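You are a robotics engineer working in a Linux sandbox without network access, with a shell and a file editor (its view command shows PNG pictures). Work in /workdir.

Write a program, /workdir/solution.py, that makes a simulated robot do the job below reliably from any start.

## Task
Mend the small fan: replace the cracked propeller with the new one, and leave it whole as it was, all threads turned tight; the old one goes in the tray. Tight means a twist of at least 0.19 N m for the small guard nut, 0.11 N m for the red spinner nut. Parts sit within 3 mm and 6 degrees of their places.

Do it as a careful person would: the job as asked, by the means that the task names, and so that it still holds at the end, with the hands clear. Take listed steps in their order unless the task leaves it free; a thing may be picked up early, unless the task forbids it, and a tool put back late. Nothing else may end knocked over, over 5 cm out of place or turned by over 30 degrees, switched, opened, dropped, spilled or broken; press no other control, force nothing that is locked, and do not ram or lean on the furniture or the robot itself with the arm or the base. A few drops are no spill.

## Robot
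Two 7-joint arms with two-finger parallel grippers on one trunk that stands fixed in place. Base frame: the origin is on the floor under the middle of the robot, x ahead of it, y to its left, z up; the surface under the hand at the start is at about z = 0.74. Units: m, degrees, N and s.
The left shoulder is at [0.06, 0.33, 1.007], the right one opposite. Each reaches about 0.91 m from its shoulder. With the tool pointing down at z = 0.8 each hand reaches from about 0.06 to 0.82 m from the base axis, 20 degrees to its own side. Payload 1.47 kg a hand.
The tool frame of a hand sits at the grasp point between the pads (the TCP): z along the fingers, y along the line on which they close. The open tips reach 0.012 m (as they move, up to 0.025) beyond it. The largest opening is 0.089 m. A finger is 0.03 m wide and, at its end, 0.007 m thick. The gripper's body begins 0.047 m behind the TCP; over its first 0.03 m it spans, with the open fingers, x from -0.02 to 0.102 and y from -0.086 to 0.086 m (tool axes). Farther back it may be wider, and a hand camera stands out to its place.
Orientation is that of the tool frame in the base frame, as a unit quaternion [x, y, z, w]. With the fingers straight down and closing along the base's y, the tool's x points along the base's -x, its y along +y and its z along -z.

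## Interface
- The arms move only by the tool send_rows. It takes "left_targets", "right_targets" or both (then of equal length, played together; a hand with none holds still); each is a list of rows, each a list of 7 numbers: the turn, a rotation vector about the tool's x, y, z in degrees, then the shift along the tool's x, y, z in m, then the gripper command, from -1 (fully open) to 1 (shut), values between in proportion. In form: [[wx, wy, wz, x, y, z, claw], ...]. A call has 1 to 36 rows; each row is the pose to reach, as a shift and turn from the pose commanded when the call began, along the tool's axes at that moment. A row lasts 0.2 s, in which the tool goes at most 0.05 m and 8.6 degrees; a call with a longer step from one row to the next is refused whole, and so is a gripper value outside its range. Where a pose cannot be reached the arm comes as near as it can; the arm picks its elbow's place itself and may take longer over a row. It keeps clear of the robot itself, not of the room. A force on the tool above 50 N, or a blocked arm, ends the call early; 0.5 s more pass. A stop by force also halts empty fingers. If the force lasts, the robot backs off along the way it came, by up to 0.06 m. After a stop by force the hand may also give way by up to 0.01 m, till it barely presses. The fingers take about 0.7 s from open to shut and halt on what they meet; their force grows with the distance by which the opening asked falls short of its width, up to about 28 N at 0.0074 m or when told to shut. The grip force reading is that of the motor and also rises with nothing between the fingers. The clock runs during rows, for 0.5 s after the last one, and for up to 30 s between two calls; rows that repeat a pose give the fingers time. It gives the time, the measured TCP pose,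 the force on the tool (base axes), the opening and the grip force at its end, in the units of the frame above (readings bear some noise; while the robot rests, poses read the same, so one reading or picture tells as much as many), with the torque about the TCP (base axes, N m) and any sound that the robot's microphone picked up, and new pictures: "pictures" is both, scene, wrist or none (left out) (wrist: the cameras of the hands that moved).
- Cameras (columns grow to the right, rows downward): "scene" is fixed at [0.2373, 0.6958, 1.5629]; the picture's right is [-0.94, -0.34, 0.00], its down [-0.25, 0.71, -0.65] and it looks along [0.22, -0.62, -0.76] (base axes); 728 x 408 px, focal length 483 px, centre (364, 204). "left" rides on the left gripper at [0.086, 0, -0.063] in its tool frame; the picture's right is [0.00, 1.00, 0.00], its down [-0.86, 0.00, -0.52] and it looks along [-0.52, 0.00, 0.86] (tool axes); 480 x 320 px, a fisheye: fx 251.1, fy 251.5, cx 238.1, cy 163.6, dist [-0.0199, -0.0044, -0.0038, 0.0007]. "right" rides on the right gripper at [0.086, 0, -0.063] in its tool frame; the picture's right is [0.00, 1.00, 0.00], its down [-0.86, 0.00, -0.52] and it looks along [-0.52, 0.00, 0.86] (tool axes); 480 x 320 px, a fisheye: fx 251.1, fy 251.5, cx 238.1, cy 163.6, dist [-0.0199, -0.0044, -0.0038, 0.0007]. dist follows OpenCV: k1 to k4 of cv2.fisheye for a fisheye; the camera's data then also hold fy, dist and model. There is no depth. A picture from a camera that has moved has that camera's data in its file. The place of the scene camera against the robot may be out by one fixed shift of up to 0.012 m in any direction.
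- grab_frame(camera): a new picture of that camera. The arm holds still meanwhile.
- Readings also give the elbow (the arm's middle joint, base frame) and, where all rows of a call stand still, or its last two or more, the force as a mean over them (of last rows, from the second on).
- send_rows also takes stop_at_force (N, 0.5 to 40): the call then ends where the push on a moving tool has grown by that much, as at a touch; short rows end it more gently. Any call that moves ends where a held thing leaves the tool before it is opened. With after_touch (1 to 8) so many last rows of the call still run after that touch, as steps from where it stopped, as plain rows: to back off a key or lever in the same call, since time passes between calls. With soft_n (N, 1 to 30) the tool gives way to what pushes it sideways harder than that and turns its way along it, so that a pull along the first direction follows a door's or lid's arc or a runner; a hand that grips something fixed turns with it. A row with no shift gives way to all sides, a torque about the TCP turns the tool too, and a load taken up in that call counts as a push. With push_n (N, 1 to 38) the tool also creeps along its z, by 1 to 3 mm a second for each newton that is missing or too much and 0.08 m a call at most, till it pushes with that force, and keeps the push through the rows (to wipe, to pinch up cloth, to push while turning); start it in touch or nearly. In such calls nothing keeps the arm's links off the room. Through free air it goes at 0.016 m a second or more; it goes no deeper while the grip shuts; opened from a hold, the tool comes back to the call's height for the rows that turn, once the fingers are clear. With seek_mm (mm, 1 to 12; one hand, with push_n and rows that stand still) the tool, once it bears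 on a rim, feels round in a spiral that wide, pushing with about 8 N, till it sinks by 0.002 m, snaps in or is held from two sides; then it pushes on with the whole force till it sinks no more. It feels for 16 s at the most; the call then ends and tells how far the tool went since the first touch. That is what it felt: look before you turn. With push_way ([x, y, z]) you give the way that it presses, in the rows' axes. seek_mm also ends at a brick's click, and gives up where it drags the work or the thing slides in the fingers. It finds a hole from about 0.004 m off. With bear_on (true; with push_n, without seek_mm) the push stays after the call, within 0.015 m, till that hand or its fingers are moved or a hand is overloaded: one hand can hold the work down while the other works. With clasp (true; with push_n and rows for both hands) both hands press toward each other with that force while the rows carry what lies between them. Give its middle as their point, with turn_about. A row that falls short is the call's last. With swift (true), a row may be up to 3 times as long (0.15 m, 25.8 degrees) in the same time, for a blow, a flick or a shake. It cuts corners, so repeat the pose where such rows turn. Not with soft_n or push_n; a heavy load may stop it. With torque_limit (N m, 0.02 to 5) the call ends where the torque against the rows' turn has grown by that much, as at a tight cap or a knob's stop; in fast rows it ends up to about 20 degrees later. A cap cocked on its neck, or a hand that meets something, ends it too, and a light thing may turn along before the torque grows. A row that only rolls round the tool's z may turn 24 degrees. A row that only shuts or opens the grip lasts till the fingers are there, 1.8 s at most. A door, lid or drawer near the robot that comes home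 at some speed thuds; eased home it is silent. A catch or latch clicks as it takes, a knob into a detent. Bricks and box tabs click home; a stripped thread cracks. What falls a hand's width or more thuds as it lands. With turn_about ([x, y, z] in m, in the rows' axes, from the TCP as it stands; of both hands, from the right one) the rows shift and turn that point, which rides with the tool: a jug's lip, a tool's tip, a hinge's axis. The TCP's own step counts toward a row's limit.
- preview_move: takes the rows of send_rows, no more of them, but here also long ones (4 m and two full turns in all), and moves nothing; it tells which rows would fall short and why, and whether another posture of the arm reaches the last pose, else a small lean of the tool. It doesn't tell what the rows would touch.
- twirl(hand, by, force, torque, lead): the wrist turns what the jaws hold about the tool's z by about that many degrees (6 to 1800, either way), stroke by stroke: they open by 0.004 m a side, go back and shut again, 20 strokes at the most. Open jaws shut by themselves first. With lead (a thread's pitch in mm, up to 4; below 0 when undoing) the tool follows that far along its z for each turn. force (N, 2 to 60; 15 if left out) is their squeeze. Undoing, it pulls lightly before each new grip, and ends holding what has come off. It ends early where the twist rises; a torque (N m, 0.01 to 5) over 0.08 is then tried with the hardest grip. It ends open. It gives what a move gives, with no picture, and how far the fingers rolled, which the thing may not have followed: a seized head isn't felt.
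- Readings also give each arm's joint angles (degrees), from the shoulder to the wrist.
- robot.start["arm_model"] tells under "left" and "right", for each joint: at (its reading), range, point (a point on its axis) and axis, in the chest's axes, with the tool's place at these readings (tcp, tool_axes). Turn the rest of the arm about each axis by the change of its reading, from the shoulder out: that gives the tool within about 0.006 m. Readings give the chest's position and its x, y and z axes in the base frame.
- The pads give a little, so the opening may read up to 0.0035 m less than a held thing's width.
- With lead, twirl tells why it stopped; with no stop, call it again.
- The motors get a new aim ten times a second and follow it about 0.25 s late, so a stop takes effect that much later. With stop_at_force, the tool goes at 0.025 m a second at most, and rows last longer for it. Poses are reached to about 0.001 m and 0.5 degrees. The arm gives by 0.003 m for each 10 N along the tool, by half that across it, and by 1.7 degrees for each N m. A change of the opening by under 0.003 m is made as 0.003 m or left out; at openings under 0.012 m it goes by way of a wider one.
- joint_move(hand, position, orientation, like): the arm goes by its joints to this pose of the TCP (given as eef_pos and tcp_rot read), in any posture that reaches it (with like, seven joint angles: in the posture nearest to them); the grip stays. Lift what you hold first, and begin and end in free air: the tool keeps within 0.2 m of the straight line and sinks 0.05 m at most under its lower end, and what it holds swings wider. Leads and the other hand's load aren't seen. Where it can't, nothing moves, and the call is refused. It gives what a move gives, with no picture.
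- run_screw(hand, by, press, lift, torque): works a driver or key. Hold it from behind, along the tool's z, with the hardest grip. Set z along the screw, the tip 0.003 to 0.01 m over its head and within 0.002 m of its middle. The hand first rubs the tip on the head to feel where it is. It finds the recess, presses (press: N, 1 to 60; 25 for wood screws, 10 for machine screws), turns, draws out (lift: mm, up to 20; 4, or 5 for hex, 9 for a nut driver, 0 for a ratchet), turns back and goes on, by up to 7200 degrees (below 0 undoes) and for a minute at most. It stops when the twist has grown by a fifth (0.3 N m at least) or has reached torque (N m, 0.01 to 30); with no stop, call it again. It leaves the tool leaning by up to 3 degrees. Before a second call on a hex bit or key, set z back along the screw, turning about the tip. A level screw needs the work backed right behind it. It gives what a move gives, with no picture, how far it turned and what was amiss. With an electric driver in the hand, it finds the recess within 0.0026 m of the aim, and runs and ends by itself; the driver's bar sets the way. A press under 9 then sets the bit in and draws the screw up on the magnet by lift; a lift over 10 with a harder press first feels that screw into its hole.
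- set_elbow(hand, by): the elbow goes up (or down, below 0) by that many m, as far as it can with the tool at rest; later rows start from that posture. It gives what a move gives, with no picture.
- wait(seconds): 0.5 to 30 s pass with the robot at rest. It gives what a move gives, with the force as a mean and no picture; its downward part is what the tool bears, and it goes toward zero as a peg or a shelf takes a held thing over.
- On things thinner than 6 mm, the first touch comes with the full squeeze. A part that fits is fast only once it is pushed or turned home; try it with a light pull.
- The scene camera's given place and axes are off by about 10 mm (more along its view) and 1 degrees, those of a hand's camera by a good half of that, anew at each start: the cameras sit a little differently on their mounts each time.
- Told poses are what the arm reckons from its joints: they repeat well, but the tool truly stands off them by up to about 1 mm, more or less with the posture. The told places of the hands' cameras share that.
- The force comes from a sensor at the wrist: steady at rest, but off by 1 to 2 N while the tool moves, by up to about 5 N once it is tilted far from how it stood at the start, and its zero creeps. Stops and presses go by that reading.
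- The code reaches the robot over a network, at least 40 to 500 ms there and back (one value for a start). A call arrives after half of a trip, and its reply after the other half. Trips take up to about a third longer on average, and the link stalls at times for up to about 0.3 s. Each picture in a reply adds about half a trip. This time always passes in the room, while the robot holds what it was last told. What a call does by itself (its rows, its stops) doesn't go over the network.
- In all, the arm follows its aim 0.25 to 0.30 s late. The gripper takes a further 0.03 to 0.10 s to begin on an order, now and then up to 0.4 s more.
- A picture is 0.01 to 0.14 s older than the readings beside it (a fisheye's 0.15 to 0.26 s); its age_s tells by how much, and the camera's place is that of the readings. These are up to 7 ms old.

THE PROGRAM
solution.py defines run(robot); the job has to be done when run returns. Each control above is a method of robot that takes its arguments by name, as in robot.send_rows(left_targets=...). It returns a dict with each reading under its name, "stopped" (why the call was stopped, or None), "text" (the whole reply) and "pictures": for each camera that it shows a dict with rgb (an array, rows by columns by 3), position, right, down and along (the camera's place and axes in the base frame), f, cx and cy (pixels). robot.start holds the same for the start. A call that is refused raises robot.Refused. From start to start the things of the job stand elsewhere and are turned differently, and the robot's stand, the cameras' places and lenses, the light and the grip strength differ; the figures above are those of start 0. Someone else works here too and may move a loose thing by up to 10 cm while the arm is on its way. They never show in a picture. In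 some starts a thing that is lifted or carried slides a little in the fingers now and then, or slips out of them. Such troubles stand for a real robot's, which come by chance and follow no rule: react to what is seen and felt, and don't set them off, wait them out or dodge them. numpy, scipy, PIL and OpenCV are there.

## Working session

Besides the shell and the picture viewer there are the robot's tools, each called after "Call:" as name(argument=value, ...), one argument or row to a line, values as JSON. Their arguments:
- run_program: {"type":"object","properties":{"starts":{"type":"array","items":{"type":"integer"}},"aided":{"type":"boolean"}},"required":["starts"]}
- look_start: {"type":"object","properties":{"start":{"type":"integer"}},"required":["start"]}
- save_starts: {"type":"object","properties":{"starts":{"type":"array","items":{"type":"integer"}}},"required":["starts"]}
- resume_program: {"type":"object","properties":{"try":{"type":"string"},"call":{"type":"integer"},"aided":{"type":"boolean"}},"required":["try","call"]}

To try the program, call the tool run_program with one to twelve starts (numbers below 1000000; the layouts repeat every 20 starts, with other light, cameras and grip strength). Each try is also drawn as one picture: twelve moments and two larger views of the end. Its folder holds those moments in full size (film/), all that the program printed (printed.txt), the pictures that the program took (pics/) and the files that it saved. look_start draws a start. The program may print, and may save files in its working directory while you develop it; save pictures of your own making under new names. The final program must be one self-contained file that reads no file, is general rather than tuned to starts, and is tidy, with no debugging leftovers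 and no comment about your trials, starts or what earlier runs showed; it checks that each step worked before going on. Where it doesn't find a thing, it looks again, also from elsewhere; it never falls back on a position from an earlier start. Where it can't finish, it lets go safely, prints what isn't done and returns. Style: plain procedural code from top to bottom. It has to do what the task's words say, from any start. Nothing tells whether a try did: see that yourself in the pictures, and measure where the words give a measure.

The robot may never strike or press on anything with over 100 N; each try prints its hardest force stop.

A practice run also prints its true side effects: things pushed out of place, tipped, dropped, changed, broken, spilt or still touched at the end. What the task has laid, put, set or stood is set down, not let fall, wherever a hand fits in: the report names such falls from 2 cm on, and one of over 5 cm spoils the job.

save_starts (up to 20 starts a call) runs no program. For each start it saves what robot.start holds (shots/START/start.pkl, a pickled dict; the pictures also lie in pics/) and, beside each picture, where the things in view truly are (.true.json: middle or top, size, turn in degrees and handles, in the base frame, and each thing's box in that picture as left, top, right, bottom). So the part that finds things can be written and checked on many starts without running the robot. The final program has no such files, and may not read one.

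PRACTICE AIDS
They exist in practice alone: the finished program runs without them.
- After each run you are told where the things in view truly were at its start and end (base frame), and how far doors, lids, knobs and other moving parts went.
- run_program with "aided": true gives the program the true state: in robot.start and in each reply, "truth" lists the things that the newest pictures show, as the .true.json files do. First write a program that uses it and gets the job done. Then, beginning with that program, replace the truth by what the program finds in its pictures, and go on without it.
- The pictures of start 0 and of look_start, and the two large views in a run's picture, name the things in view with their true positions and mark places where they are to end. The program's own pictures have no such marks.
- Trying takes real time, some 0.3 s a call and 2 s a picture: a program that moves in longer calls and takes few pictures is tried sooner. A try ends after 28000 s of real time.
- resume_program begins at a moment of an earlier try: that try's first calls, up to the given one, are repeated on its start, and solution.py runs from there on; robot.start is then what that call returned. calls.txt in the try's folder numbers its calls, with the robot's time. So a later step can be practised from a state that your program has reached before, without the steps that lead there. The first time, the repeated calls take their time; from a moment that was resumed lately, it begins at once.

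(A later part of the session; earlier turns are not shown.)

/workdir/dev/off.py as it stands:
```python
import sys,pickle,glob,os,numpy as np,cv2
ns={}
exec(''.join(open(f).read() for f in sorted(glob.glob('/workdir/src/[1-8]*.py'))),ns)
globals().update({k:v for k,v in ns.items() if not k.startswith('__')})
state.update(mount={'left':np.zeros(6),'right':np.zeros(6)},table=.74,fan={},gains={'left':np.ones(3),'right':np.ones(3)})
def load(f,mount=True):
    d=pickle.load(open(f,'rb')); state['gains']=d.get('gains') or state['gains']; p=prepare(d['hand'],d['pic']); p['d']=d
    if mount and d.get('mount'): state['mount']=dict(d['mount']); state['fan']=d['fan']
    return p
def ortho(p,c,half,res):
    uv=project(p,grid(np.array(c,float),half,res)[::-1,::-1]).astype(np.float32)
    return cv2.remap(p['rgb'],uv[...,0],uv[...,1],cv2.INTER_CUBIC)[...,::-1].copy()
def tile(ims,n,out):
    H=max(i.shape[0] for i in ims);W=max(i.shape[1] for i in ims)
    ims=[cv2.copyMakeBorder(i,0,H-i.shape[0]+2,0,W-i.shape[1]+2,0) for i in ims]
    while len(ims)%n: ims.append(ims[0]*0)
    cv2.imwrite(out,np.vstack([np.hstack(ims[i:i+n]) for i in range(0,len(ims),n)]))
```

```bash
cd /workdir && ls dev src && cp dev/final_050.py solution.py && grep -n "def spot_for_spinner" -A40 src/30_find.py && diff src_v11/30_find.py src/30_find.py 2>/dev/null || diff dev/src_v11/30_find.py src/30_find.py
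```

```text
dev:
build.sh
cam.py
e1.py
e2.py
e3.py
e4.py
e5.py
e6.py
e7.py
e8.py
e9.py
ed.py
ev1.py
ev2.py
ev3.py
ev4.py
ev5.py
ev6.py
ev7.py
ev8.py
events.py
f508.py
f508b.py
f600.py
final_045.py
final_047.py
final_050.py
inhand.py
lay.py
lg.sh
lg2.sh
lib.py
lint.py
m1.py
m2.py
mk.sh
off.py
s25.py
sets.py
sheet.py
sp1.py
sp2.py
sp3.py
sp4.py
sp5.py
sp6.py
sp7.py
srch.py
t1.py
t2.py
t3.py
t4.py
t5.py
t6.py
t7.py
t8.py
t9.py
tr.py
x1.py
x10.py
x11.py
x12.py
x13.py
x2.py
x3.py
x4.py
x5.py
x6.py
x7.py
x8.py
x9.py

src:
10_base.py
20_vision.py
30_find.py
40_handle.py
50_steps.py
60_fallen.py
80_run.py
90_dev.py
283:def spot_for_spinner(hand):
284-    """A free place beside the fan, if possible well back from the table's edge, as the nut can roll."""
285-    fan = state['fan'][hand]
286-    cells = grid(fan + [0, -0.25, 0.008], 0.3, 0.004)
287-    space = np.minimum(room(list(survey(hand, (0, 1))), cells), apart(cells, state['holes'][1]) - 0.05)
288-    score = np.minimum(space, 0.055) + np.minimum(gap_to_fan(cells), 0.09) - 0.05 * apart(cells, fan)
289-    score -= np.interp(cells[..., 0] - fan[0], [-0.3, -0.05, 0.07, 0.3], [0.04, 0, 0, 0.2])
290-    score -= np.maximum(0, apart(cells, SHOULDER[hand]) - 0.62)
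291-    return level(best_cell(cells, score), fan[2])
292-
293-
294-def spot_in_tray(hand):
295-    """Where the hub goes and which way the camera and a blade face, with most room for blades and hand."""
296-    middle = state['tray'][0] + up(TRAY_FLOOR)
297-    hubs = grid(middle, 0.024, 0.004).reshape(-1, 1, 3)
298-    best = -1, None, None
299-    for facing in np.arange(0, 360, 5.0):
300-        if abs(winding(hand, middle, facing) - 180) > 155:
301-            continue
302-        lobes = hubs + 0.043 * unit(facing + THIRDS)
303-        gaps = np.minimum(np.minimum(within_tray(lobes) - 0.002, gap_to_fan(lobes)).min(1) - 0.055,
304-                          hand_gap(hubs, facing))
305-        if gaps.max() > best[0]:
306-            best = gaps.max(), hubs[gaps.argmax(), 0], facing
307-    return best[1:]
308-
309-
284c284
<     """A free place on the table, near the fan and the robot."""
---
>     """A free place beside the fan, if possible well back from the table's edge, as the nut can roll."""
288c288,290
<     score = np.minimum(space, 0.06) + np.minimum(gap_to_fan(cells), 0.1) - 0.1 * apart(cells, fan + [-0.15, 0, 0])
---
>     score = np.minimum(space, 0.055) + np.minimum(gap_to_fan(cells), 0.09) - 0.05 * apart(cells, fan)
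>     score -= np.interp(cells[..., 0] - fan[0], [-0.3, -0.05, 0.07, 0.3], [0.04, 0, 0, 0.2])
>     score -= np.maximum(0, apart(cells, SHOULDER[hand]) - 0.62)diff: dev/src_v11/30_find.py: No such file or directory
```

```bash
cd /workdir && cat src/60_fallen.py
```

```text
# ---------------------------------------------------------------- fetching what has fallen

LOW_LEAN = 65               # with this lean the fingers take a thing off the table so as to turn it by a right angle
LEAST_SPAN = 0.2            # an arm folded tighter than this may not get the fingers to lean so far
TURNING = 0.13              # height at which the hand turns a small thing
FREE_RADIUS = 0.22          # this far from the fan's axis the hand has room to take a propeller
RIM_DROOP = 14              # the guard tilts by this much in a grip on its rim


def patch_votes(picture, thing, cells):
    """How strongly the picture shows, at each cell, a patch of the thing's colour that is short in all directions."""
    measure, least, most, usual = thing['patch']
    image = picture[measure]
    long = []
    for way in unit(np.arange(0, 180, 11.25))[:, :2] * (most // 2):
        line = cv2.line(np.zeros((most, most), np.uint8), np.int32(np.round(most // 2 - way)).tolist(),
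                        np.int32(np.round(most // 2 + way)).tolist(), 1)
        long.append(cv2.morphologyEx(image, cv2.MORPH_OPEN, line))
    disc = cv2.getStructuringElement(cv2.MORPH_ELLIPSE, (least, least))
    patches = cv2.morphologyEx(image - np.max(long, 0), cv2.MORPH_OPEN, disc)
    patches = cv2.GaussianBlur(patches, (0, 0), max(1.3, least / 2.5))
    ground = cv2.blur(np.float32(picture[thing['ground'][0]] > thing['ground'][1]), (most, most))
    patches *= np.minimum(ground / 0.6, 1) ** 2 / usual
    return np.nan_to_num(sample(dict(picture, patches=patches), 'patches', cells)).astype(np.float32)


def search(*looks, decoys=(), middle=None):
    """Where a thing is that the hand has just lost: the place on which pictures from several sides agree.

    It may have several `looks`, and may lie round another `middle` than where it was lost. Nothing counts under
    or within the radius of the `decoys`, which are given as top and radius. The red nut shows faintly in the red tray.
    """
    state['tray'] = locate_tray(work_with(RIGHT))
    around = level(state['lost'], state['table'])
    hand = work_with(min(SHOULDER, key=lambda hand: apart(around, SHOULDER[hand])))
    area = grid(around if middle is None else middle, looks[0]['roll'], 0.003)
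    layers = [np.stack([area + up(height) for height in np.arange(*thing['heights'], 0.005)]) for thing in looks]
    cells = np.concatenate(layers)
    faint = (SPINNER in looks) & (within_tray(cells) > 0.008) & (cells[..., 2] < state['table'] + 0.022)
    weights = np.where(faint, 3, 1) * (cells[..., 1] < state['fan'][hand][1] + 0.62)
    for top, radius in decoys:
        weights *= (apart(cells, top) > radius) | (cells[..., 2] > top[2] + 0.04)
    votes = []
    for side, needed in ((None, 0.75), (hand, 0.72), (OTHER[hand], 0.66)):
        for picture in survey(work_with(side)) if side else views_round(hand, around):
            votes.append(np.concatenate([patch_votes(picture, thing, layer) for thing, layer in zip(looks, layers)]))
        ranked = np.sort(votes, 0)
        agreed = weights * (ranked[-3] + 0.2 * ranked[-5:].sum(0))
        print('done: search', looks[0]['name'], agreed.max(), best_cell(cells, agreed))
        if agreed.max() > needed:
            return best_cell(cells, agreed)
    raise Missing(f"the fallen {looks[0]['name']} was not found")


def plan_grab(thing, grips):
    """Of these grips (hand, TCP, rotation, drawback) the one with most room; ways that have failed come last."""
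    body = hand_points(thing['opening'] + 0.016)
    best = -0.018, None
    for hand, goal, rotation, drawback in grips:
        if not can_hold(hand, goal, rotation):
            continue
        back = -rotation.apply([0, 0, 0.07])
        way = goal + np.array([0 * back, back / 2, back, back + up(0.04), back + up(0.08)])
        on_fan = goal[2] > state['table'] + 0.095
        score = 0 if on_fan else min(clearance(way[:, None] + rotation.apply(body)).min(), 0.012)
        score -= drawback + 0.00001 * abs(winding(hand, goal, facing_of(rotation)) - 180)
        score -= 0.01 * sum(abs(wrap(facing_of(rotation) - failed, 180)) < 35 for failed in state['failed'])
        if score > best[0]:
            best = score, (hand, goal, rotation)
    if best[1] is None:
        raise Trouble(f"the fingers cannot get at the fallen {thing['name']}")
    print('done: grab', best[0], best[1][0], facing_of(best[1][2]), best[1][2].apply([0, 0, 1]))
    return best[1]


def grips_on_small(point):
    """Ways to take a pin or the spinner nut with the fingertips."""
    ways = (0, 0), (0, -0.009), (0, 0.009), (-28, 0), (25, 0), (LOW_LEAN, 0)
    for hand, facing, (lean, slide) in product((RIGHT, LEFT), range(0, 360, 15), ways):
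        rotation = down(facing, lean)
        goal = point - rotation.apply([slide - 0.009 * np.sin(np.radians(lean)), 0, TIP - 0.006])
        if lean < LOW_LEAN or 30 <= abs(wrap(facing - outward(hand, goal))) <= 100:
            yield hand, goal, rotation, 0.00006 * abs(lean) + 0.2 * abs(slide) + 0.004 * (hand == LEFT)


def grips_on_flat(hand, thing, top, tilt, facings, leans=(0,)):
    """Ways to take a guard or propeller by its middle when it lies with this tilt."""
    for facing, lean in product(facings, leans):
        rotation = tilt * down(facing, lean)
        goal = top + tilt.apply(up(thing['above'] - TIP + 0.0001 * abs(lean))) - rotation.apply([0, 0, TIP])
        yield hand, goal, within_reach(hand, goal, rotation), 0.0002 * abs(lean)


def grab(thing, point, grips):
    """Grip a fallen thing in the best of these ways and lift it."""
    hand, goal, rotation = plan_grab(thing, grips)
    back = -rotation.apply([0, 0, 0.07])
    set_fingers(work_with(hand), thing['opening'] + 0.016)
    reach(hand, goal + back, down(facing_of(rotation)))
    move(hand, goal + back + up(0.08), rotation=rotation)
    if not shift(hand, goal + back - place(hand), step=0.005, stop_at_force=4):
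        if shift(hand, goal - place(hand), step=0.003, stop_at_force=3):
            shift(hand, up(0.0015))
    if np.linalg.norm(place(hand) - goal) > 0.011 or not 0.004 < set_fingers(hand, 0) < thing['width'] + 0.014:
        state['failed'].append(facing_of(rotation))
        set_fingers(hand, thing['opening'] + 0.016)
        shift(hand, back, up(0.08))
        raise Trouble(f"the fingers did not get the fallen {thing['name']}")
    state['failed'].clear()
    note_held(hand, point)
    lift(hand, thing, back if thing in (PIN, SPINNER) else back / 2)


def lay(hand, thing, point, rotation, height=None):
    """Put the held thing down, however it is held, with the noted place on it over the point."""
    goal = point - rotation.apply(state['held'])
    height = height or CLEAR + 0.4 * thing['radius']
    move(hand, level(place(hand), max(place(hand)[2], state['table'] + height)))
    travel(hand, level(goal, state['table'] + height), rotation, height, step=0.03, hold=0)
    move(hand, goal + up(0.03 + 0.3 * thing['radius']), rotation=rotation, step=0.03, hold=1)
    if reading(hand, 'opening') < 0.003:
        raise Slipped(f"the {thing['name']} slipped out")
    touch(hand, goal[2] - 0.02, 6 if thing in (OLD_PROPELLER, NEW_PROPELLER) else 3, step=0.003)
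    let_go(hand, dict(thing, opening=reading(hand, 'opening') + 0.014), 0.06)
    state['lost'] = state['at'][thing['name']] = point


# ---------------------------------------------------------------- a fallen guard

def guard_pose(pictures, badge):
    """The fallen guard's tilt, by the best fit to its bright rim, and the direction of its tabs before that tilt."""
    tilts = grid(np.zeros(3), 66, 1.5)
    tilts = Rotation.from_rotvec(tilts[apart(tilts, 0) < 66], degrees=True)
    rings = np.array([0.119, 0.133])[:, None, None] * unit(np.arange(0, 360, 8)) - up(0.0575)
    rings = badge + np.einsum('nij,rkj->rnki', tilts.as_matrix(), rings)
    scores = 0
    for picture in pictures:
        ridges = cv2.morphologyEx(picture['white'], cv2.MORPH_TOPHAT, np.ones((9, 9), np.uint8)).clip(0, 0.45)
        ridges = cv2.GaussianBlur(cv2.dilate(ridges, np.ones((3, 3))), (0, 0), 1.5)
        rim, beyond = sample(dict(picture, ridges=ridges), 'ridges', rings)
        scores += np.nansum(rim - beyond, 1)
    tilt = tilts[scores.argmax()]
    tabs = badge + tilt.apply(0.13 * unit(np.arange(360)) - up(BADGE_TOP - TAB_TOP))
    white = np.array([sample(picture, 'white', tabs) for picture in pictures])
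    white = np.nansum((white - np.maximum(np.roll(white, 10, 1), np.roll(white, -10, 1))).clip(-0.2, 0.4), 0)
    return tilt, sum(np.roll(white, by) for by in range(-3, 4)).reshape(3, -1).sum(0).argmax()


def take_by_rim(hand, boss):
    """Grip the overturned guard's rim on the near side, between two tabs, and lift it."""
    off = boss - state['fan'][hand]
    set_fingers(work_with(hand), 0.055)
    for angle in (180, 155, 205, 130):
        rotation = down(angle + 90)
        goal = level(boss + 0.117 * unit(angle), state['table'] + GUARD['height'] + TIP - 0.018)
        if not can_hold(hand, goal, rotation) or clearance(goal + rotation.apply(hand_points(0.055))).min() < 0:
            continue
        reach(hand, goal, rotation)
        move(hand, goal + up(0.05), rotation=rotation)
        if not lower(hand, goal, step=0.003) and 0.004 < set_fingers(hand, 0) < 0.013:
            note_held(hand, goal)
            out = max(0, 0.15 + GUARD['radius'] - apart(off, 0)) * unit(bearing(off))
            return shift(hand, up(0.04), out + [-0.03, 0, 0.02], step=0.008)
        let_go(hand, dict(GUARD, opening=0.055), 0.08)
    raise Trouble('the fingers did not get the rim of the overturned front guard')


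def turn_guard_over(boss):
    """Pass the overturned guard from the left hand, by its rim, to the right one, by its boss; lay it on the fan."""
    take_by_rim(LEFT, boss)
    meet = np.array([0.40, 0.06, state['table'] + 0.46])
    move(LEFT, level(place(LEFT), meet[2] - 0.1), meet, rotation=down(RIM_DROOP - 90), step=0.03)
    move(LEFT, meet, rotation=down(RIM_DROOP - 90, 90), hold=2)
    badge, rotation = meet + [0.118, -0.066, 0], down(90, 90)
    set_fingers(RIGHT, 0.07)
    reach(RIGHT, badge - [0, 0.25, 0], down(90))
    move(RIGHT, badge - rotation.apply([0.05, 0, 0.1]), rotation=rotation, hold=2)
    picture, upright = look(RIGHT), down(90) * rotation.inv()
    picture.update(position=upright.apply(picture['position']), axes=upright.as_matrix() @ picture['axes'])
    badge = find_round(picture, BADGE_MARK, upright.apply(badge), 0.04)
    if badge is not None:
        move(RIGHT, upright.inv().apply(badge) - rotation.apply([0, 0, 0.05]), hold=1)
        shift(RIGHT, rotation.apply([0, 0, 0.06]), step=0.002, stop_at_force=2)
    if badge is None or abs(set_fingers(RIGHT, 0) - GUARD['width']) > 0.003:
        set_fingers(RIGHT, 0.07)
        shift(RIGHT, [0, -0.1, 0])
        rest(RIGHT)
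        raise Trouble('the right hand did not get the front guard')
    set_fingers(LEFT, 0.04)
    shift(LEFT, attitude(LEFT).apply([0, 0, -0.12]))
    state.update(held=up(GUARD['above']), taken=(state['fan'][RIGHT] + up(BADGE_TOP + GUARD['above']), down(90)))
    move(work_with(RIGHT), place(RIGHT), rotation=down(90))
    lay(RIGHT, GUARD, state['fan'][RIGHT] + up(BADGE_TOP), down(90))


def recover_guard():
    """Lay the front guard on its spot, by way of the fan if it is overturned or the spot has proved bad."""
    fan, rotation = state['fan'][LEFT], down(state['lugs'][0] + 300)
    for _ in range(3):
        badge = search(GUARD, OVERTURNED_GUARD, decoys=[(fan + up(HUB_FOOT), 0.112)], middle=fan + [0, 0.25, 0])
        if badge[2] < fan[2] + OVERTURNED_GUARD['heights'][1]:
            turn_guard_over(badge)
            continue
        if apart(badge, fan) < 0.03:
            state['spot'] = spot_for_guard(work_with(LEFT))
        tilt, tabs = guard_pose(list(views_round(work_with(LEFT), badge)), badge)
        grips = grips_on_flat(LEFT, GUARD, badge, tilt, tabs + 300 + THIRDS)
        grab(GUARD, badge, [(hand, goal, turned, 0.00004 * abs(wrap(facing_of(turned) - facing_of(rotation))))
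                            for hand, goal, turned, _ in grips])
        if apart(badge, state['spot']) > 0.015 and set_down(LEFT, GUARD, state['spot'], rotation, HIGH):
            return
        lay(LEFT, GUARD, fan + up(BADGE_TOP), rotation)
    raise Trouble('there is no room for the front guard')


# ---------------------------------------------------------------- a fallen propeller

def move_propeller(hand, thing, hub, goal, turns):
    """Fetch a propeller and lay it with its hub at the goal and a blade in one of these directions.

    One that stands high beside the fan leans against it.
    """
    rotation = down(facing_at(work_with(hand), hub, 100))
    reach(hand, hub, rotation)
    picture = view_from(hand, hub, rotation, [0, 0, 0.17])
    ring = hub + 0.013 * unit(np.arange(0, 360, 10))
    unlike = sum(np.abs(picture[measure] - np.nanmedian(sample(picture, measure, ring)))
                 for measure in ('green', 'warm'))
    turn = blade_turn(dict(picture, like=-unlike.clip(0.1, 0.4)), 'like', hub)
    off, slant = hub - state['fan'][hand], np.hypot(HUB_HEIGHT, 0.88 * thing['radius'])
    lean = np.degrees(np.arcsin(min(off[2] / slant, 0.97)) - np.arcsin(HUB_HEIGHT / slant))
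    tilt = Rotation.from_rotvec(unit(bearing(off) + 90) * lean * (apart(off, 0) > 0.1 and lean > 18), degrees=True)
    grab(thing, hub, grips_on_flat(hand, thing, hub, tilt, turn + np.arange(0, 360, 60), (0, -25)))
    square = spin(-turn) * tilt.inv() * attitude(hand)
    facing = best_facing(hand, goal, facing_of(square) + turns)
    lay(hand, thing, goal, spin(facing - facing_of(square)) * square)


def back_on_shaft(hand):
    """Whether the propeller that was lost over the shaft has slid right down on it."""
    fan = state['fan'][hand]
    if apart(state['lost'], fan) > 0.02:
        return False
    reach(work_with(hand), fan, down(facing_at(hand, fan, 180)))
    return hub_seated(hand)


def recover_old_propeller():
    if back_on_shaft(RIGHT):
        return take_old_propeller_off()
    hub = search(OLD_PROPELLER, decoys=[(hole, 0.035) for hole in state['holes']])
    foot, facing = spot_in_tray(RIGHT)
    move_propeller(RIGHT, OLD_PROPELLER, hub, foot + up(HUB_HEIGHT), facing + THIRDS)


def discard_old_propeller():
    if OLD_PROPELLER['name'] not in state['at']:
        attempt(take_old_propeller_off, recover_old_propeller)
    attempt(check_tray, recover_old_propeller, again=True)


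def lay_new_propeller_back(hub):
    goal = state['at'][NEW_PROPELLER['name']]
    off = goal - state['fan'][LEFT]
    goal = goal + max(0, FREE_RADIUS - apart(off, 0)) * unit(bearing(off))
    move_propeller(LEFT, NEW_PROPELLER, hub, goal, np.arange(0, 360, 15))


def recover_new_propeller():
    """Lay the new propeller back where it was, unless it has fallen into its seat or flat on the open table."""
    state['fitted'] = back_on_shaft(LEFT)
    if not state['fitted']:
        hub = search(NEW_PROPELLER)
        if hub[2] > state['table'] + HUB_HEIGHT + 0.006 or apart(hub, state['fan'][LEFT]) < FREE_RADIUS:
            lay_new_propeller_back(hub)


# ---------------------------------------------------------------- a fallen spinner nut or pin

def spot_for_turning():
    """A free place for the right hand to turn a small thing, and the way its fingers point when they lie low."""
    hand = work_with(RIGHT)
    fan = state['fan'][hand]
    state['tray'] = locate_tray(hand)
    cells = grid(fan + [0.05, -0.3, 0.008], 0.3, 0.004)
    space = room(list(survey(hand)), cells)[::4, ::4]
    spots = cells[::4, ::4]
    usable = (apart(spots, SHOULDER[hand]) > 0.27) & (apart(spots, SHOULDER[hand]) < 0.62)
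    usable &= (space > 0.025) & (gap_to_fan(spots) > 0.07) & (within_tray(spots) < 0)
    best = -np.inf, None
    for spot, free in zip(spots[usable], space[usable]):
        for facing in outward(hand, spot) + np.array([-90, -60, -35, 35, 60, 90]):
            body = np.vstack([down(facing, lean).apply(hand_points(0.04)) for lean in (LOW_LEAN, 0, LOW_LEAN - 90)])
            score = min(clearance(spot + up(0.018) + body).min(), 0.04) + min(free, 0.09)
            low = down(facing, LOW_LEAN)
            wrist = spot - low.apply([0, 0, WRIST])
            if (score > best[0] and np.abs(wrist[:2]).max() > 0.3 and can_hold(hand, spot, low)
                    and span(hand, spot, low) > LEAST_SPAN):
                best = score, (spot, facing)
    if best[1] is None:
        raise Trouble('there is no room to turn a fallen thing')
    print('done: turning spot', best[0], best[1][0] - fan, best[1][1])
    return best[1]


def lie_of(hand, thing, spot, facing):
    """Look straight down on a small thing: the picture, its middle and the direction of its axis (None if upright)."""
    picture = view_from(hand, spot, down(facing), [0.07, 0, 0.1])
    cells = grid(spot, 0.07, 0.0005)
    values = np.where(within_tray(cells) < -0.02, sample(picture, thing['mark'][0], cells), np.nan)
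    plain, most = np.nanpercentile(values, [50, 99.6])
    points = cells[largest_patch(values > 0.4 * plain + 0.6 * most)]
    if most - plain < 0.58 or len(points) < 500:
        raise Trouble(f"the {thing['name']} is not where it was put")
    middle = points.mean(0)
    spreads, axes = np.linalg.eigh(np.cov(points[:, :2].T))
    print('done: lie', len(points), most - plain, np.sqrt(spreads), middle)
    if spreads[1] < 1.22 ** 2 * spreads[0]:
        return picture, middle, None
    if thing is SPINNER:
        return picture, middle, facing + wrap(bearing(axes[:, 0]) - facing, 180)
    axis = bearing(axes[:, 1] * np.sum(((points - middle)[:, :2] @ axes[:, 1]) ** 3))
    return picture, middle - 0.0033 * unit(axis), axis


def grip_small(hand, thing, middle, rotation, offset):
    """Come down beside a small thing until the fingertips are just off the table; True if they then grip it."""
    goal = level(middle, state['table']) + offset
    set_fingers(hand, thing['opening'] + 0.006)
    move(hand, level(goal, state['table'] + TURNING))
    move(hand, place(hand), rotation=rotation)
    move(hand, goal + up(0.035), rotation=rotation, hold=1)
    lower(hand, goal, 0.004)
    shift(hand, up(0.0015))
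    if place(hand)[2] > goal[2] + 0.006 or abs(set_fingers(hand, 0) - thing['width']) > 0.004:
        let_go(hand, thing, 0.08)
        return False
    note_held(hand, middle)
    shift(hand, up(0.04))
    return True


def turn_small(thing, spot, facing):
    """Lay the held pin or spinner nut on the spot and turn it by right angles until its right end is up.

    The spinner nut then stands on the table; a pin is left in the right hand, which leans by LOW_LEAN - 90.
    """
    hand = state['hand']
    if hand == LEFT:
        lay(hand, thing, state['fan'][hand] + [-0.175, -0.09, 0.008], down(180))
        raise Trouble(f"the {thing['name']} was passed to the other hand")
    lay(hand, thing, spot, down(facing))
    for _ in range(10):
        picture, middle, axis = lie_of(hand, thing, spot, facing)
        top = level(middle, state['table'] + SPINNER_HEIGHT)
        if thing is SPINNER and axis is None and find_round(picture, HOLE_MARK, top, 0.005) is None:
            state['at'][thing['name']] = top
            return
        ahead = facing if axis is None else axis
        if abs(wrap(ahead - facing)) > 15:
            across = best_facing(hand, middle, (ahead, ahead + 180))
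            if grip_small(hand, thing, middle, down(across), up(TIP)):
                lay(hand, thing, spot, down(across + facing - ahead), TURNING)
        elif grip_small(hand, thing, middle, down(ahead, LOW_LEAN), up(0.0245) - 0.018 * unit(ahead)):
            if thing is PIN and axis is not None:
                state['held'] -= attitude(hand).inv().apply(PIN_HEAD / 2 * unit(ahead))
                return
            lay(hand, thing, spot, down(facing, LOW_LEAN - 90), TURNING)
    raise Trouble(f"the {thing['name']} could not be turned upright")


def uncover_spinner():
    """Take off the propeller under which the spinner nut may have come to lie; False if none is on the shaft."""
    lost = state['lost']
    if OLD_PROPELLER['name'] not in state['at']:
        discard_old_propeller()
    elif state['fitted']:
        state['fitted'] = False
        attempt(partial(lay_new_propeller_back, state['fan'][LEFT] + up(HUB_FOOT + HUB_HEIGHT)), recover_new_propeller)
    else:
        return False
    state['lost'] = lost
    return True


def recover_spinner():
    """Stand the spinner nut on the table, wherever it has come to rest."""
    fan = state['fan'][RIGHT]
    try:
        point = search(SPINNER)
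    except Missing:
        if not uncover_spinner():
            raise
        point = search(SPINNER)
    if apart(point, fan) < 0.008 and point[2] > fan[2] + SPINNER_FOOT:
        hand = work_with(RIGHT)
        reach(hand, point, down(facing_at(hand, fan, 180)))
        return take_spinner_off(feel_height(hand, level(fan, fan[2] + SHAFT_TOP + SPINNER_HEIGHT), 0.018))
    if apart(point, fan) < GUARD_RADIUS and 0.08 < point[2] - fan[2] < SPINNER_FOOT and uncover_spinner():
        point = search(SPINNER)
    spot, facing = spot_for_turning()
    grab(SPINNER, point, grips_on_small(point))
    turn_small(SPINNER, spot, facing)


def upright_pin(hand, mouth, rotation):
    """From two views, the top of a pin that stands upright in the hole with this mouth, or None."""
    top = mouth + up(PIN_HEAD + 0.005)
    set_fingers(hand, 0.06)
    reach(hand, top, rotation)
    sights = []
    for offset in ([0.06, 0, 0.09], [-0.015, 0, 0.065], [0.02, 0.055, 0.09], [0.02, -0.055, 0.09]):
        picture = view_from(hand, top, rotation, offset)
        seen = find_round(picture, PIN_MARK, top, 0.01)
        if seen is not None:
            ray = camera(picture)[0] - seen
            sights.append((seen, ray / ray[2]))
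        if len(sights) == 2:
            break
    else:
        return None
    (first, steep), (second, flat) = sights
    top = first + steep * ((second - first) @ (steep - flat)) / np.sum((steep - flat) ** 2)
    near = unit(bearing(flat))
    wall, beyond = sample(picture, 'black', top + np.array([PIN_RADIUS * near - up(PIN_HEAD / 2), -0.0103 * near]))
    print('done: upright pin', top - mouth, wall, beyond)
    return top if beyond < wall - 0.7 and apart(top, mouth) < 0.004 else None


def take_off_lug(pin):
    """Close the fingers just over the pin's lug, where it may lie askew in its hole; True if they lift it."""
    hand, rotation = work_with(pin['hand']), down(pin['angle'], pin['lean'])
    set_fingers(hand, 0.04)
    reach(hand, pin['grip'], rotation)
    move(hand, pin['grip'] + up(0.025), rotation=rotation)
    if lower(hand, pin['grip'] + up(0.001)):
        shift(hand, up(0.002))
    if not 0.004 < set_fingers(hand, 0) < 0.026:
        let_go(hand, dict(PIN, opening=0.04))
        return False
    note_held(hand, pin['home'] - up(PIN_HEAD / 2))
    shift(hand, up(0.036), step=0.004)
    return True


def recover_pin(pin):
    """Stand a pin that has slipped out in its hole of the block."""
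    hand, at_lug = work_with(pin['hand']), apart(state['lost'], pin['home']) < 0.08
    if at_lug:
        top = upright_pin(hand, pin['home'] - up(PIN_HEAD), down(pin['angle'], pin['lean']))
        if top is not None:
            return park_pin(pin, top)
    if apart(state['lost'], pin['hole']) < 0.08:
        top = upright_pin(hand, pin['hole'], pin['way'][-1][1])
        if top is not None and top[2] < pin['hole'][2] + PIN_HEAD + 0.004:
            return
        if top is not None:
            return stand_pin(take_from_block(pin, top), pin, pin['way'][-1][1], 1.0)
    spot, facing = spot_for_turning()
    if not (at_lug and 'grip' in pin and take_off_lug(pin)):
        others = [(other['hole'], 0.017) for other in state['pins'] if other is not pin]
        point = search(PIN, decoys=others + state['decoys'])
        grab(PIN, point, grips_on_small(point))
    turn_small(PIN, spot, facing)
    row = bearing(state['holes'][2] - state['holes'][0])
    rotations = [down(row + turn, LOW_LEAN - 90) for turn in (90, 270, 60, 120, 240, 300)]
    over = pin['hole'] + up(0.03)

    def room_for_hand(rotation):
        body = over + rotation.apply(hand_points(0.03)[20:] - state['held'])
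        gap = clearance(body[body[:, 2] > over[2] + 0.015]).min()
        return can_hold(RIGHT, over, rotation), round(min(0.015, gap), 3)

    rotation = max(rotations, key=room_for_hand)
    move(RIGHT, level(place(RIGHT), state['table'] + 0.15), rotation=down(facing_of(attitude(RIGHT))))
    carry(RIGHT, PIN, pin['hole'] + up(0.1), rotation, 0.2)
    stand_pin(RIGHT, pin, rotation, 0.3)
```

```bash
cd /workdir && cat dev/sp5.py; for s in 205 216 210; do echo == $s; grep PRINT runs/053_start$s/log.txt | cut -c1-170 | tail -40; done
```

```text
from off import *
import re
def data():
    out={}
    for f in sorted(glob.glob('/workdir/runs/04*/log.txt')):
        run=os.path.dirname(f); ps=re.findall(r'pic (p\d+) right \S*spot_for_spinner/survey',open(f).read())[:2]
        if len(ps)==2: out[int(run.split('start')[1])%20]=(run,ps)
    return out
if __name__=='__main__':
    ims=[]
    for k,(run,ps) in sorted(data().items()):
        P=[load(f'{run}/{p}.pkl') for p in ps]; d=P[0]['d']
        state.update(lugs=d['lugs'],holes=d['holes'],table=d['table']); hand=RIGHT; fan=state['fan'][hand]
        cells=grid(fan+[0,-0.25,0.008],0.3,0.004)
        space=np.minimum(room(P,cells),apart(cells,state['holes'][1])-0.05)
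        old=best_cell(cells,np.minimum(space,0.06)+np.minimum(gap_to_fan(cells),0.1)-0.1*apart(cells,fan+[-0.15,0,0]))
        off=cells-fan
        sc=np.minimum(space,0.055)+np.minimum(gap_to_fan(cells),0.09)-0.08*apart(cells,fan+[0.03,0,0])-np.maximum(0,apart(cells,SHOULDER[hand])-0.66)+0.1*np.minimum(off[...,0],-0.05)
        new=best_cell(cells,sc); i=np.unravel_index(sc.argmax(),sc.shape)
        print(k,fan[:2].round(2),'old',(old-fan)[:2].round(3),'new',(new-fan)[:2].round(3),'space',space[i].round(3),'gap',gap_to_fan(new).round(3),'reach',apart(new,SHOULDER[hand]).round(2))
        c=fan+[0,-.25,.008]; im=ortho(P[0],c,.3,.002); im2=ortho(P[1],c,.3,.002); im=np.where(im.sum(2,keepdims=True)>0,im,im2)
        im[cv2.resize((space>.055).astype(np.uint8)[::-1,::-1],im.shape[1::-1])>0]//=np.uint8([1,1,2])
        for q,col in ((old,(0,0,255)),(new,(0,255,0))):
            cv2.circle(im,(int(150-(q[1]-c[1])/.002),int(150-(q[0]-c[0])/.002)),7,col,-1)
        cv2.putText(im,str(k),(5,20),0,.7,(0,255,255),2); ims.append(im)
    tile(ims,5,'/workdir/v.png')
== 205
PRINT t=465.8 the held thing slipped out; trying again
PRINT LOST spinner nut [-0.0115, -0.2258, 0.2167]
PRINT t=501.4 done: search spinner nut 1.0628 [0.5154, -0.1715, 0.7556]
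PRINT t=518.1 done: turning spot 0.12 [-0.154, -0.488, 0.008] 14.4124
PRINT t=518.1 done: grab 0.0014 right 270.0 [0.0, 0.0, -1.0]
PRINT t=571.4 done: lie 8660 0.6638 [0.016, 0.0327] [0.3731, -0.4441, 0.7464]
PRINT t=594.3 done: lie 4700 0.6905 [0.0037, 0.0279] [0.3495, -0.4346, 0.7464]
PRINT t=616.6 done: lie 8759 0.6792 [0.016, 0.0327] [0.3726, -0.4438, 0.7464]
PRINT t=640.2 done: lie 4668 0.6895 [0.0041, 0.0279] [0.3498, -0.4344, 0.7464]
PRINT t=672.5 done: lie 9272 0.9336 [0.0157, 0.031] [0.3848, -0.4428, 0.7464]
PRINT t=696.3 done: lie 9138 0.9271 [0.0157, 0.0308] [0.3845, -0.4425, 0.7464]
PRINT t=718.6 done: lie 9199 0.9181 [0.0157, 0.0308] [0.3846, -0.4426, 0.7464]
PRINT t=740.7 done: lie 9111 0.9201 [0.0157, 0.0305] [0.3846, -0.4425, 0.7464]
PRINT t=764.3 done: lie 9273 0.9295 [0.0157, 0.031] [0.3849, -0.4427, 0.7464]
PRINT t=788.0 done: lie 9266 0.9251 [0.0157, 0.0309] [0.385, -0.4427, 0.7464]
PRINT t=800.9 the spinner nut could not be turned upright; trying again
PRINT LOST spinner nut [-0.154, -0.488, 0.008]
PRINT t=833.1 done: search spinner nut 1.3608 [0.4089, -0.4457, 0.7506]
PRINT t=851.4 done: turning spot 0.1262 [0.118, -0.264, 0.008] 98.9467
PRINT t=851.4 done: grab 0.005 right 15.0 [0.0, 0.0, -1.0]
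PRINT t=903.9 done: lie 6612 1.0837 [0.0091, 0.0189] [0.6758, -0.2401, 0.7464]
PRINT t=913.6 the hand met something on its way; trying again
PRINT LOST spinner nut [0.118, -0.264, 0.008]
PRINT t=932.1 the tray was not found; trying again
PRINT LOST spinner nut [0.118, -0.264, 0.008]
PRINT t=946.4 the tray was not found; trying again
PRINT LOST spinner nut [0.118, -0.264, 0.008]
PRINT t=960.3 the tray was not found; trying again
PRINT LOST spinner nut [0.118, -0.264, 0.008]
PRINT t=974.2 the tray was not found; trying again
PRINT LOST spinner nut [0.118, -0.264, 0.008]
PRINT t=988.2 the tray was not found; trying again
PRINT LOST spinner nut [0.118, -0.264, 0.008]
PRINT t=1002.1 the tray was not found; trying again
PRINT LOST spinner nut [0.118, -0.264, 0.008]
PRINT t=1016.1 the tray was not found; trying again
PRINT t=1016.1 Stopped: too many tries have failed. Not done: take the spinner nut off; lay the cracked propeller in the tray; tighten the guard nut; fit the new propelle
== 216
PRINT t=1445.2 done: lie 17188 0.7632 [0.0215, 0.0233] [0.3881, -0.4327, 0.7471]
PRINT t=1472.0 the fingers came down on the spinner nut; trying again
PRINT LOST spinner nut [-0.1545, -0.4795, 0.0744]
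PRINT t=1507.5 done: search spinner nut 0.9917 [0.3563, -0.4473, 0.7496]
PRINT t=1526.6 done: turning spot 0.1243 [0.166, -0.264, 0.008] 98.8612
PRINT t=1526.6 done: grab 0.0115 right -75.0 [0.0, 0.0, -1.0]
PRINT t=1586.1 done: lie 6653 0.91 [0.0096, 0.0146] [0.6175, -0.2599, 0.7471]
PRINT t=1615.0 done: lie 6151 0.919 [0.0094, 0.0139] [0.6177, -0.2606, 0.7471]
PRINT t=1645.0 done: lie 8476 0.9092 [0.0103, 0.0178] [0.619, -0.2656, 0.7471]
PRINT t=1672.8 done: lie 7011 0.9207 [0.0096, 0.0154] [0.618, -0.2631, 0.7471]
PRINT t=1701.0 done: lie 7511 0.9209 [0.0102, 0.0173] [0.6193, -0.2665, 0.7471]
PRINT t=1728.5 done: lie 7545 0.9248 [0.0101, 0.0177] [0.6198, -0.2654, 0.7471]
PRINT t=1756.2 done: lie 7697 0.9031 [0.01, 0.0176] [0.6199, -0.264, 0.7471]
PRINT t=1783.8 done: lie 6230 0.9344 [0.009, 0.0167] [0.6199, -0.2633, 0.7471]
PRINT t=1811.7 done: lie 6731 0.9247 [0.009, 0.0178] [0.6206, -0.2639, 0.7471]
PRINT t=1839.9 done: lie 5730 0.9386 [0.0086, 0.017] [0.6198, -0.2645, 0.7471]
PRINT t=1857.1 the spinner nut could not be turned upright; trying again
PRINT LOST spinner nut [0.166, -0.264, 0.008]
PRINT t=1892.1 done: search spinner nut 1.5128 [0.6678, -0.2348, 0.7596]
PRINT t=1911.2 done: turning spot 0.1264 [-0.154, -0.472, 0.008] -81.2007
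PRINT t=1911.2 done: grab 0.0112 right 90.0 [0.0, 0.0, -1.0]
PRINT t=1970.2 done: lie 11857 0.7543 [0.0167, 0.0229] [0.393, -0.4347, 0.7471]
PRINT t=2002.8 done: lie 14214 0.7426 [0.0202, 0.0232] [0.3852, -0.4342, 0.7471]
PRINT t=2026.3 the fingers came down on the spinner nut; trying again
PRINT LOST spinner nut [-0.1583, -0.4742, 0.075]
PRINT t=2059.0 done: search spinner nut 1.1445 [0.3525, -0.442, 0.7546]
PRINT t=2078.1 done: turning spot 0.1244 [0.166, -0.264, 0.008] 98.8612
PRINT t=2078.1 done: grab 0.0115 right -75.0 [0.0, 0.0, -1.0]
PRINT t=2136.3 done: lie 5278 0.9116 [0.0095, 0.0228] [0.6659, -0.2478, 0.7471]
PRINT t=2164.2 done: lie 5366 0.9071 [0.0095, 0.0232] [0.6664, -0.248, 0.7471]
PRINT t=2191.7 done: lie 5101 0.9155 [0.0096, 0.022] [0.6668, -0.2466, 0.7471]
PRINT t=2219.2 done: lie 5159 0.9132 [0.0097, 0.0219] [0.6672, -0.2464, 0.7471]
PRINT t=2246.8 done: lie 5175 0.9032 [0.0096, 0.022] [0.6677, -0.2469, 0.7471]
PRINT t=2274.4 done: lie 5201 0.9083 [0.0096, 0.022] [0.6678, -0.2465, 0.7471]
PRINT t=2301.8 done: lie 5148 0.9019 [0.0097, 0.0219] [0.6682, -0.246, 0.7471]
PRINT t=2329.3 done: lie 5273 0.9023 [0.0097, 0.0221] [0.6679, -0.2466, 0.7471]
PRINT t=2357.9 done: lie 5165 0.8983 [0.0097, 0.0217] [0.6686, -0.2459, 0.7471]
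PRINT t=2385.4 done: lie 5053 0.9124 [0.0098, 0.0214] [0.6688, -0.2457, 0.7471]
PRINT t=2402.9 the spinner nut could not be turned upright; trying again
PRINT t=2406.4 Stopped: too many tries have failed. Not done: fit and tighten the spinner nut; fit the front guard; press the guard pins home.
== 210
PRINT t=486.9 the held thing slipped out; trying again
PRINT LOST spinner nut [0.0002, -0.1974, 0.2158]
PRINT t=524.0 done: search spinner nut 0.2598 [0.4078, -0.102, 0.7553]
PRINT t=541.0 done: search spinner nut 0.4548 [0.4078, -0.105, 0.7553]
PRINT t=555.6 done: search spinner nut 0.4548 [0.4078, -0.105, 0.7553]
PRINT t=631.6 done: tape [0.5027, -0.1384, 0.7603]
PRINT LOST spinner nut [0.0002, -0.1974, 0.2158]
PRINT t=662.8 done: search spinner nut 0.3713 [0.4108, -0.102, 0.7503]
PRINT t=680.0 done: search spinner nut 0.6299 [0.4048, -0.105, 0.7553]
PRINT t=694.4 done: search spinner nut 0.6299 [0.4048, -0.105, 0.7553]
PRINT t=694.4 Stopped: the fallen spinner nut was not found. Not done: take the spinner nut off; lay the cracked propeller in the tray; tighten the guard nut; fit the new
```

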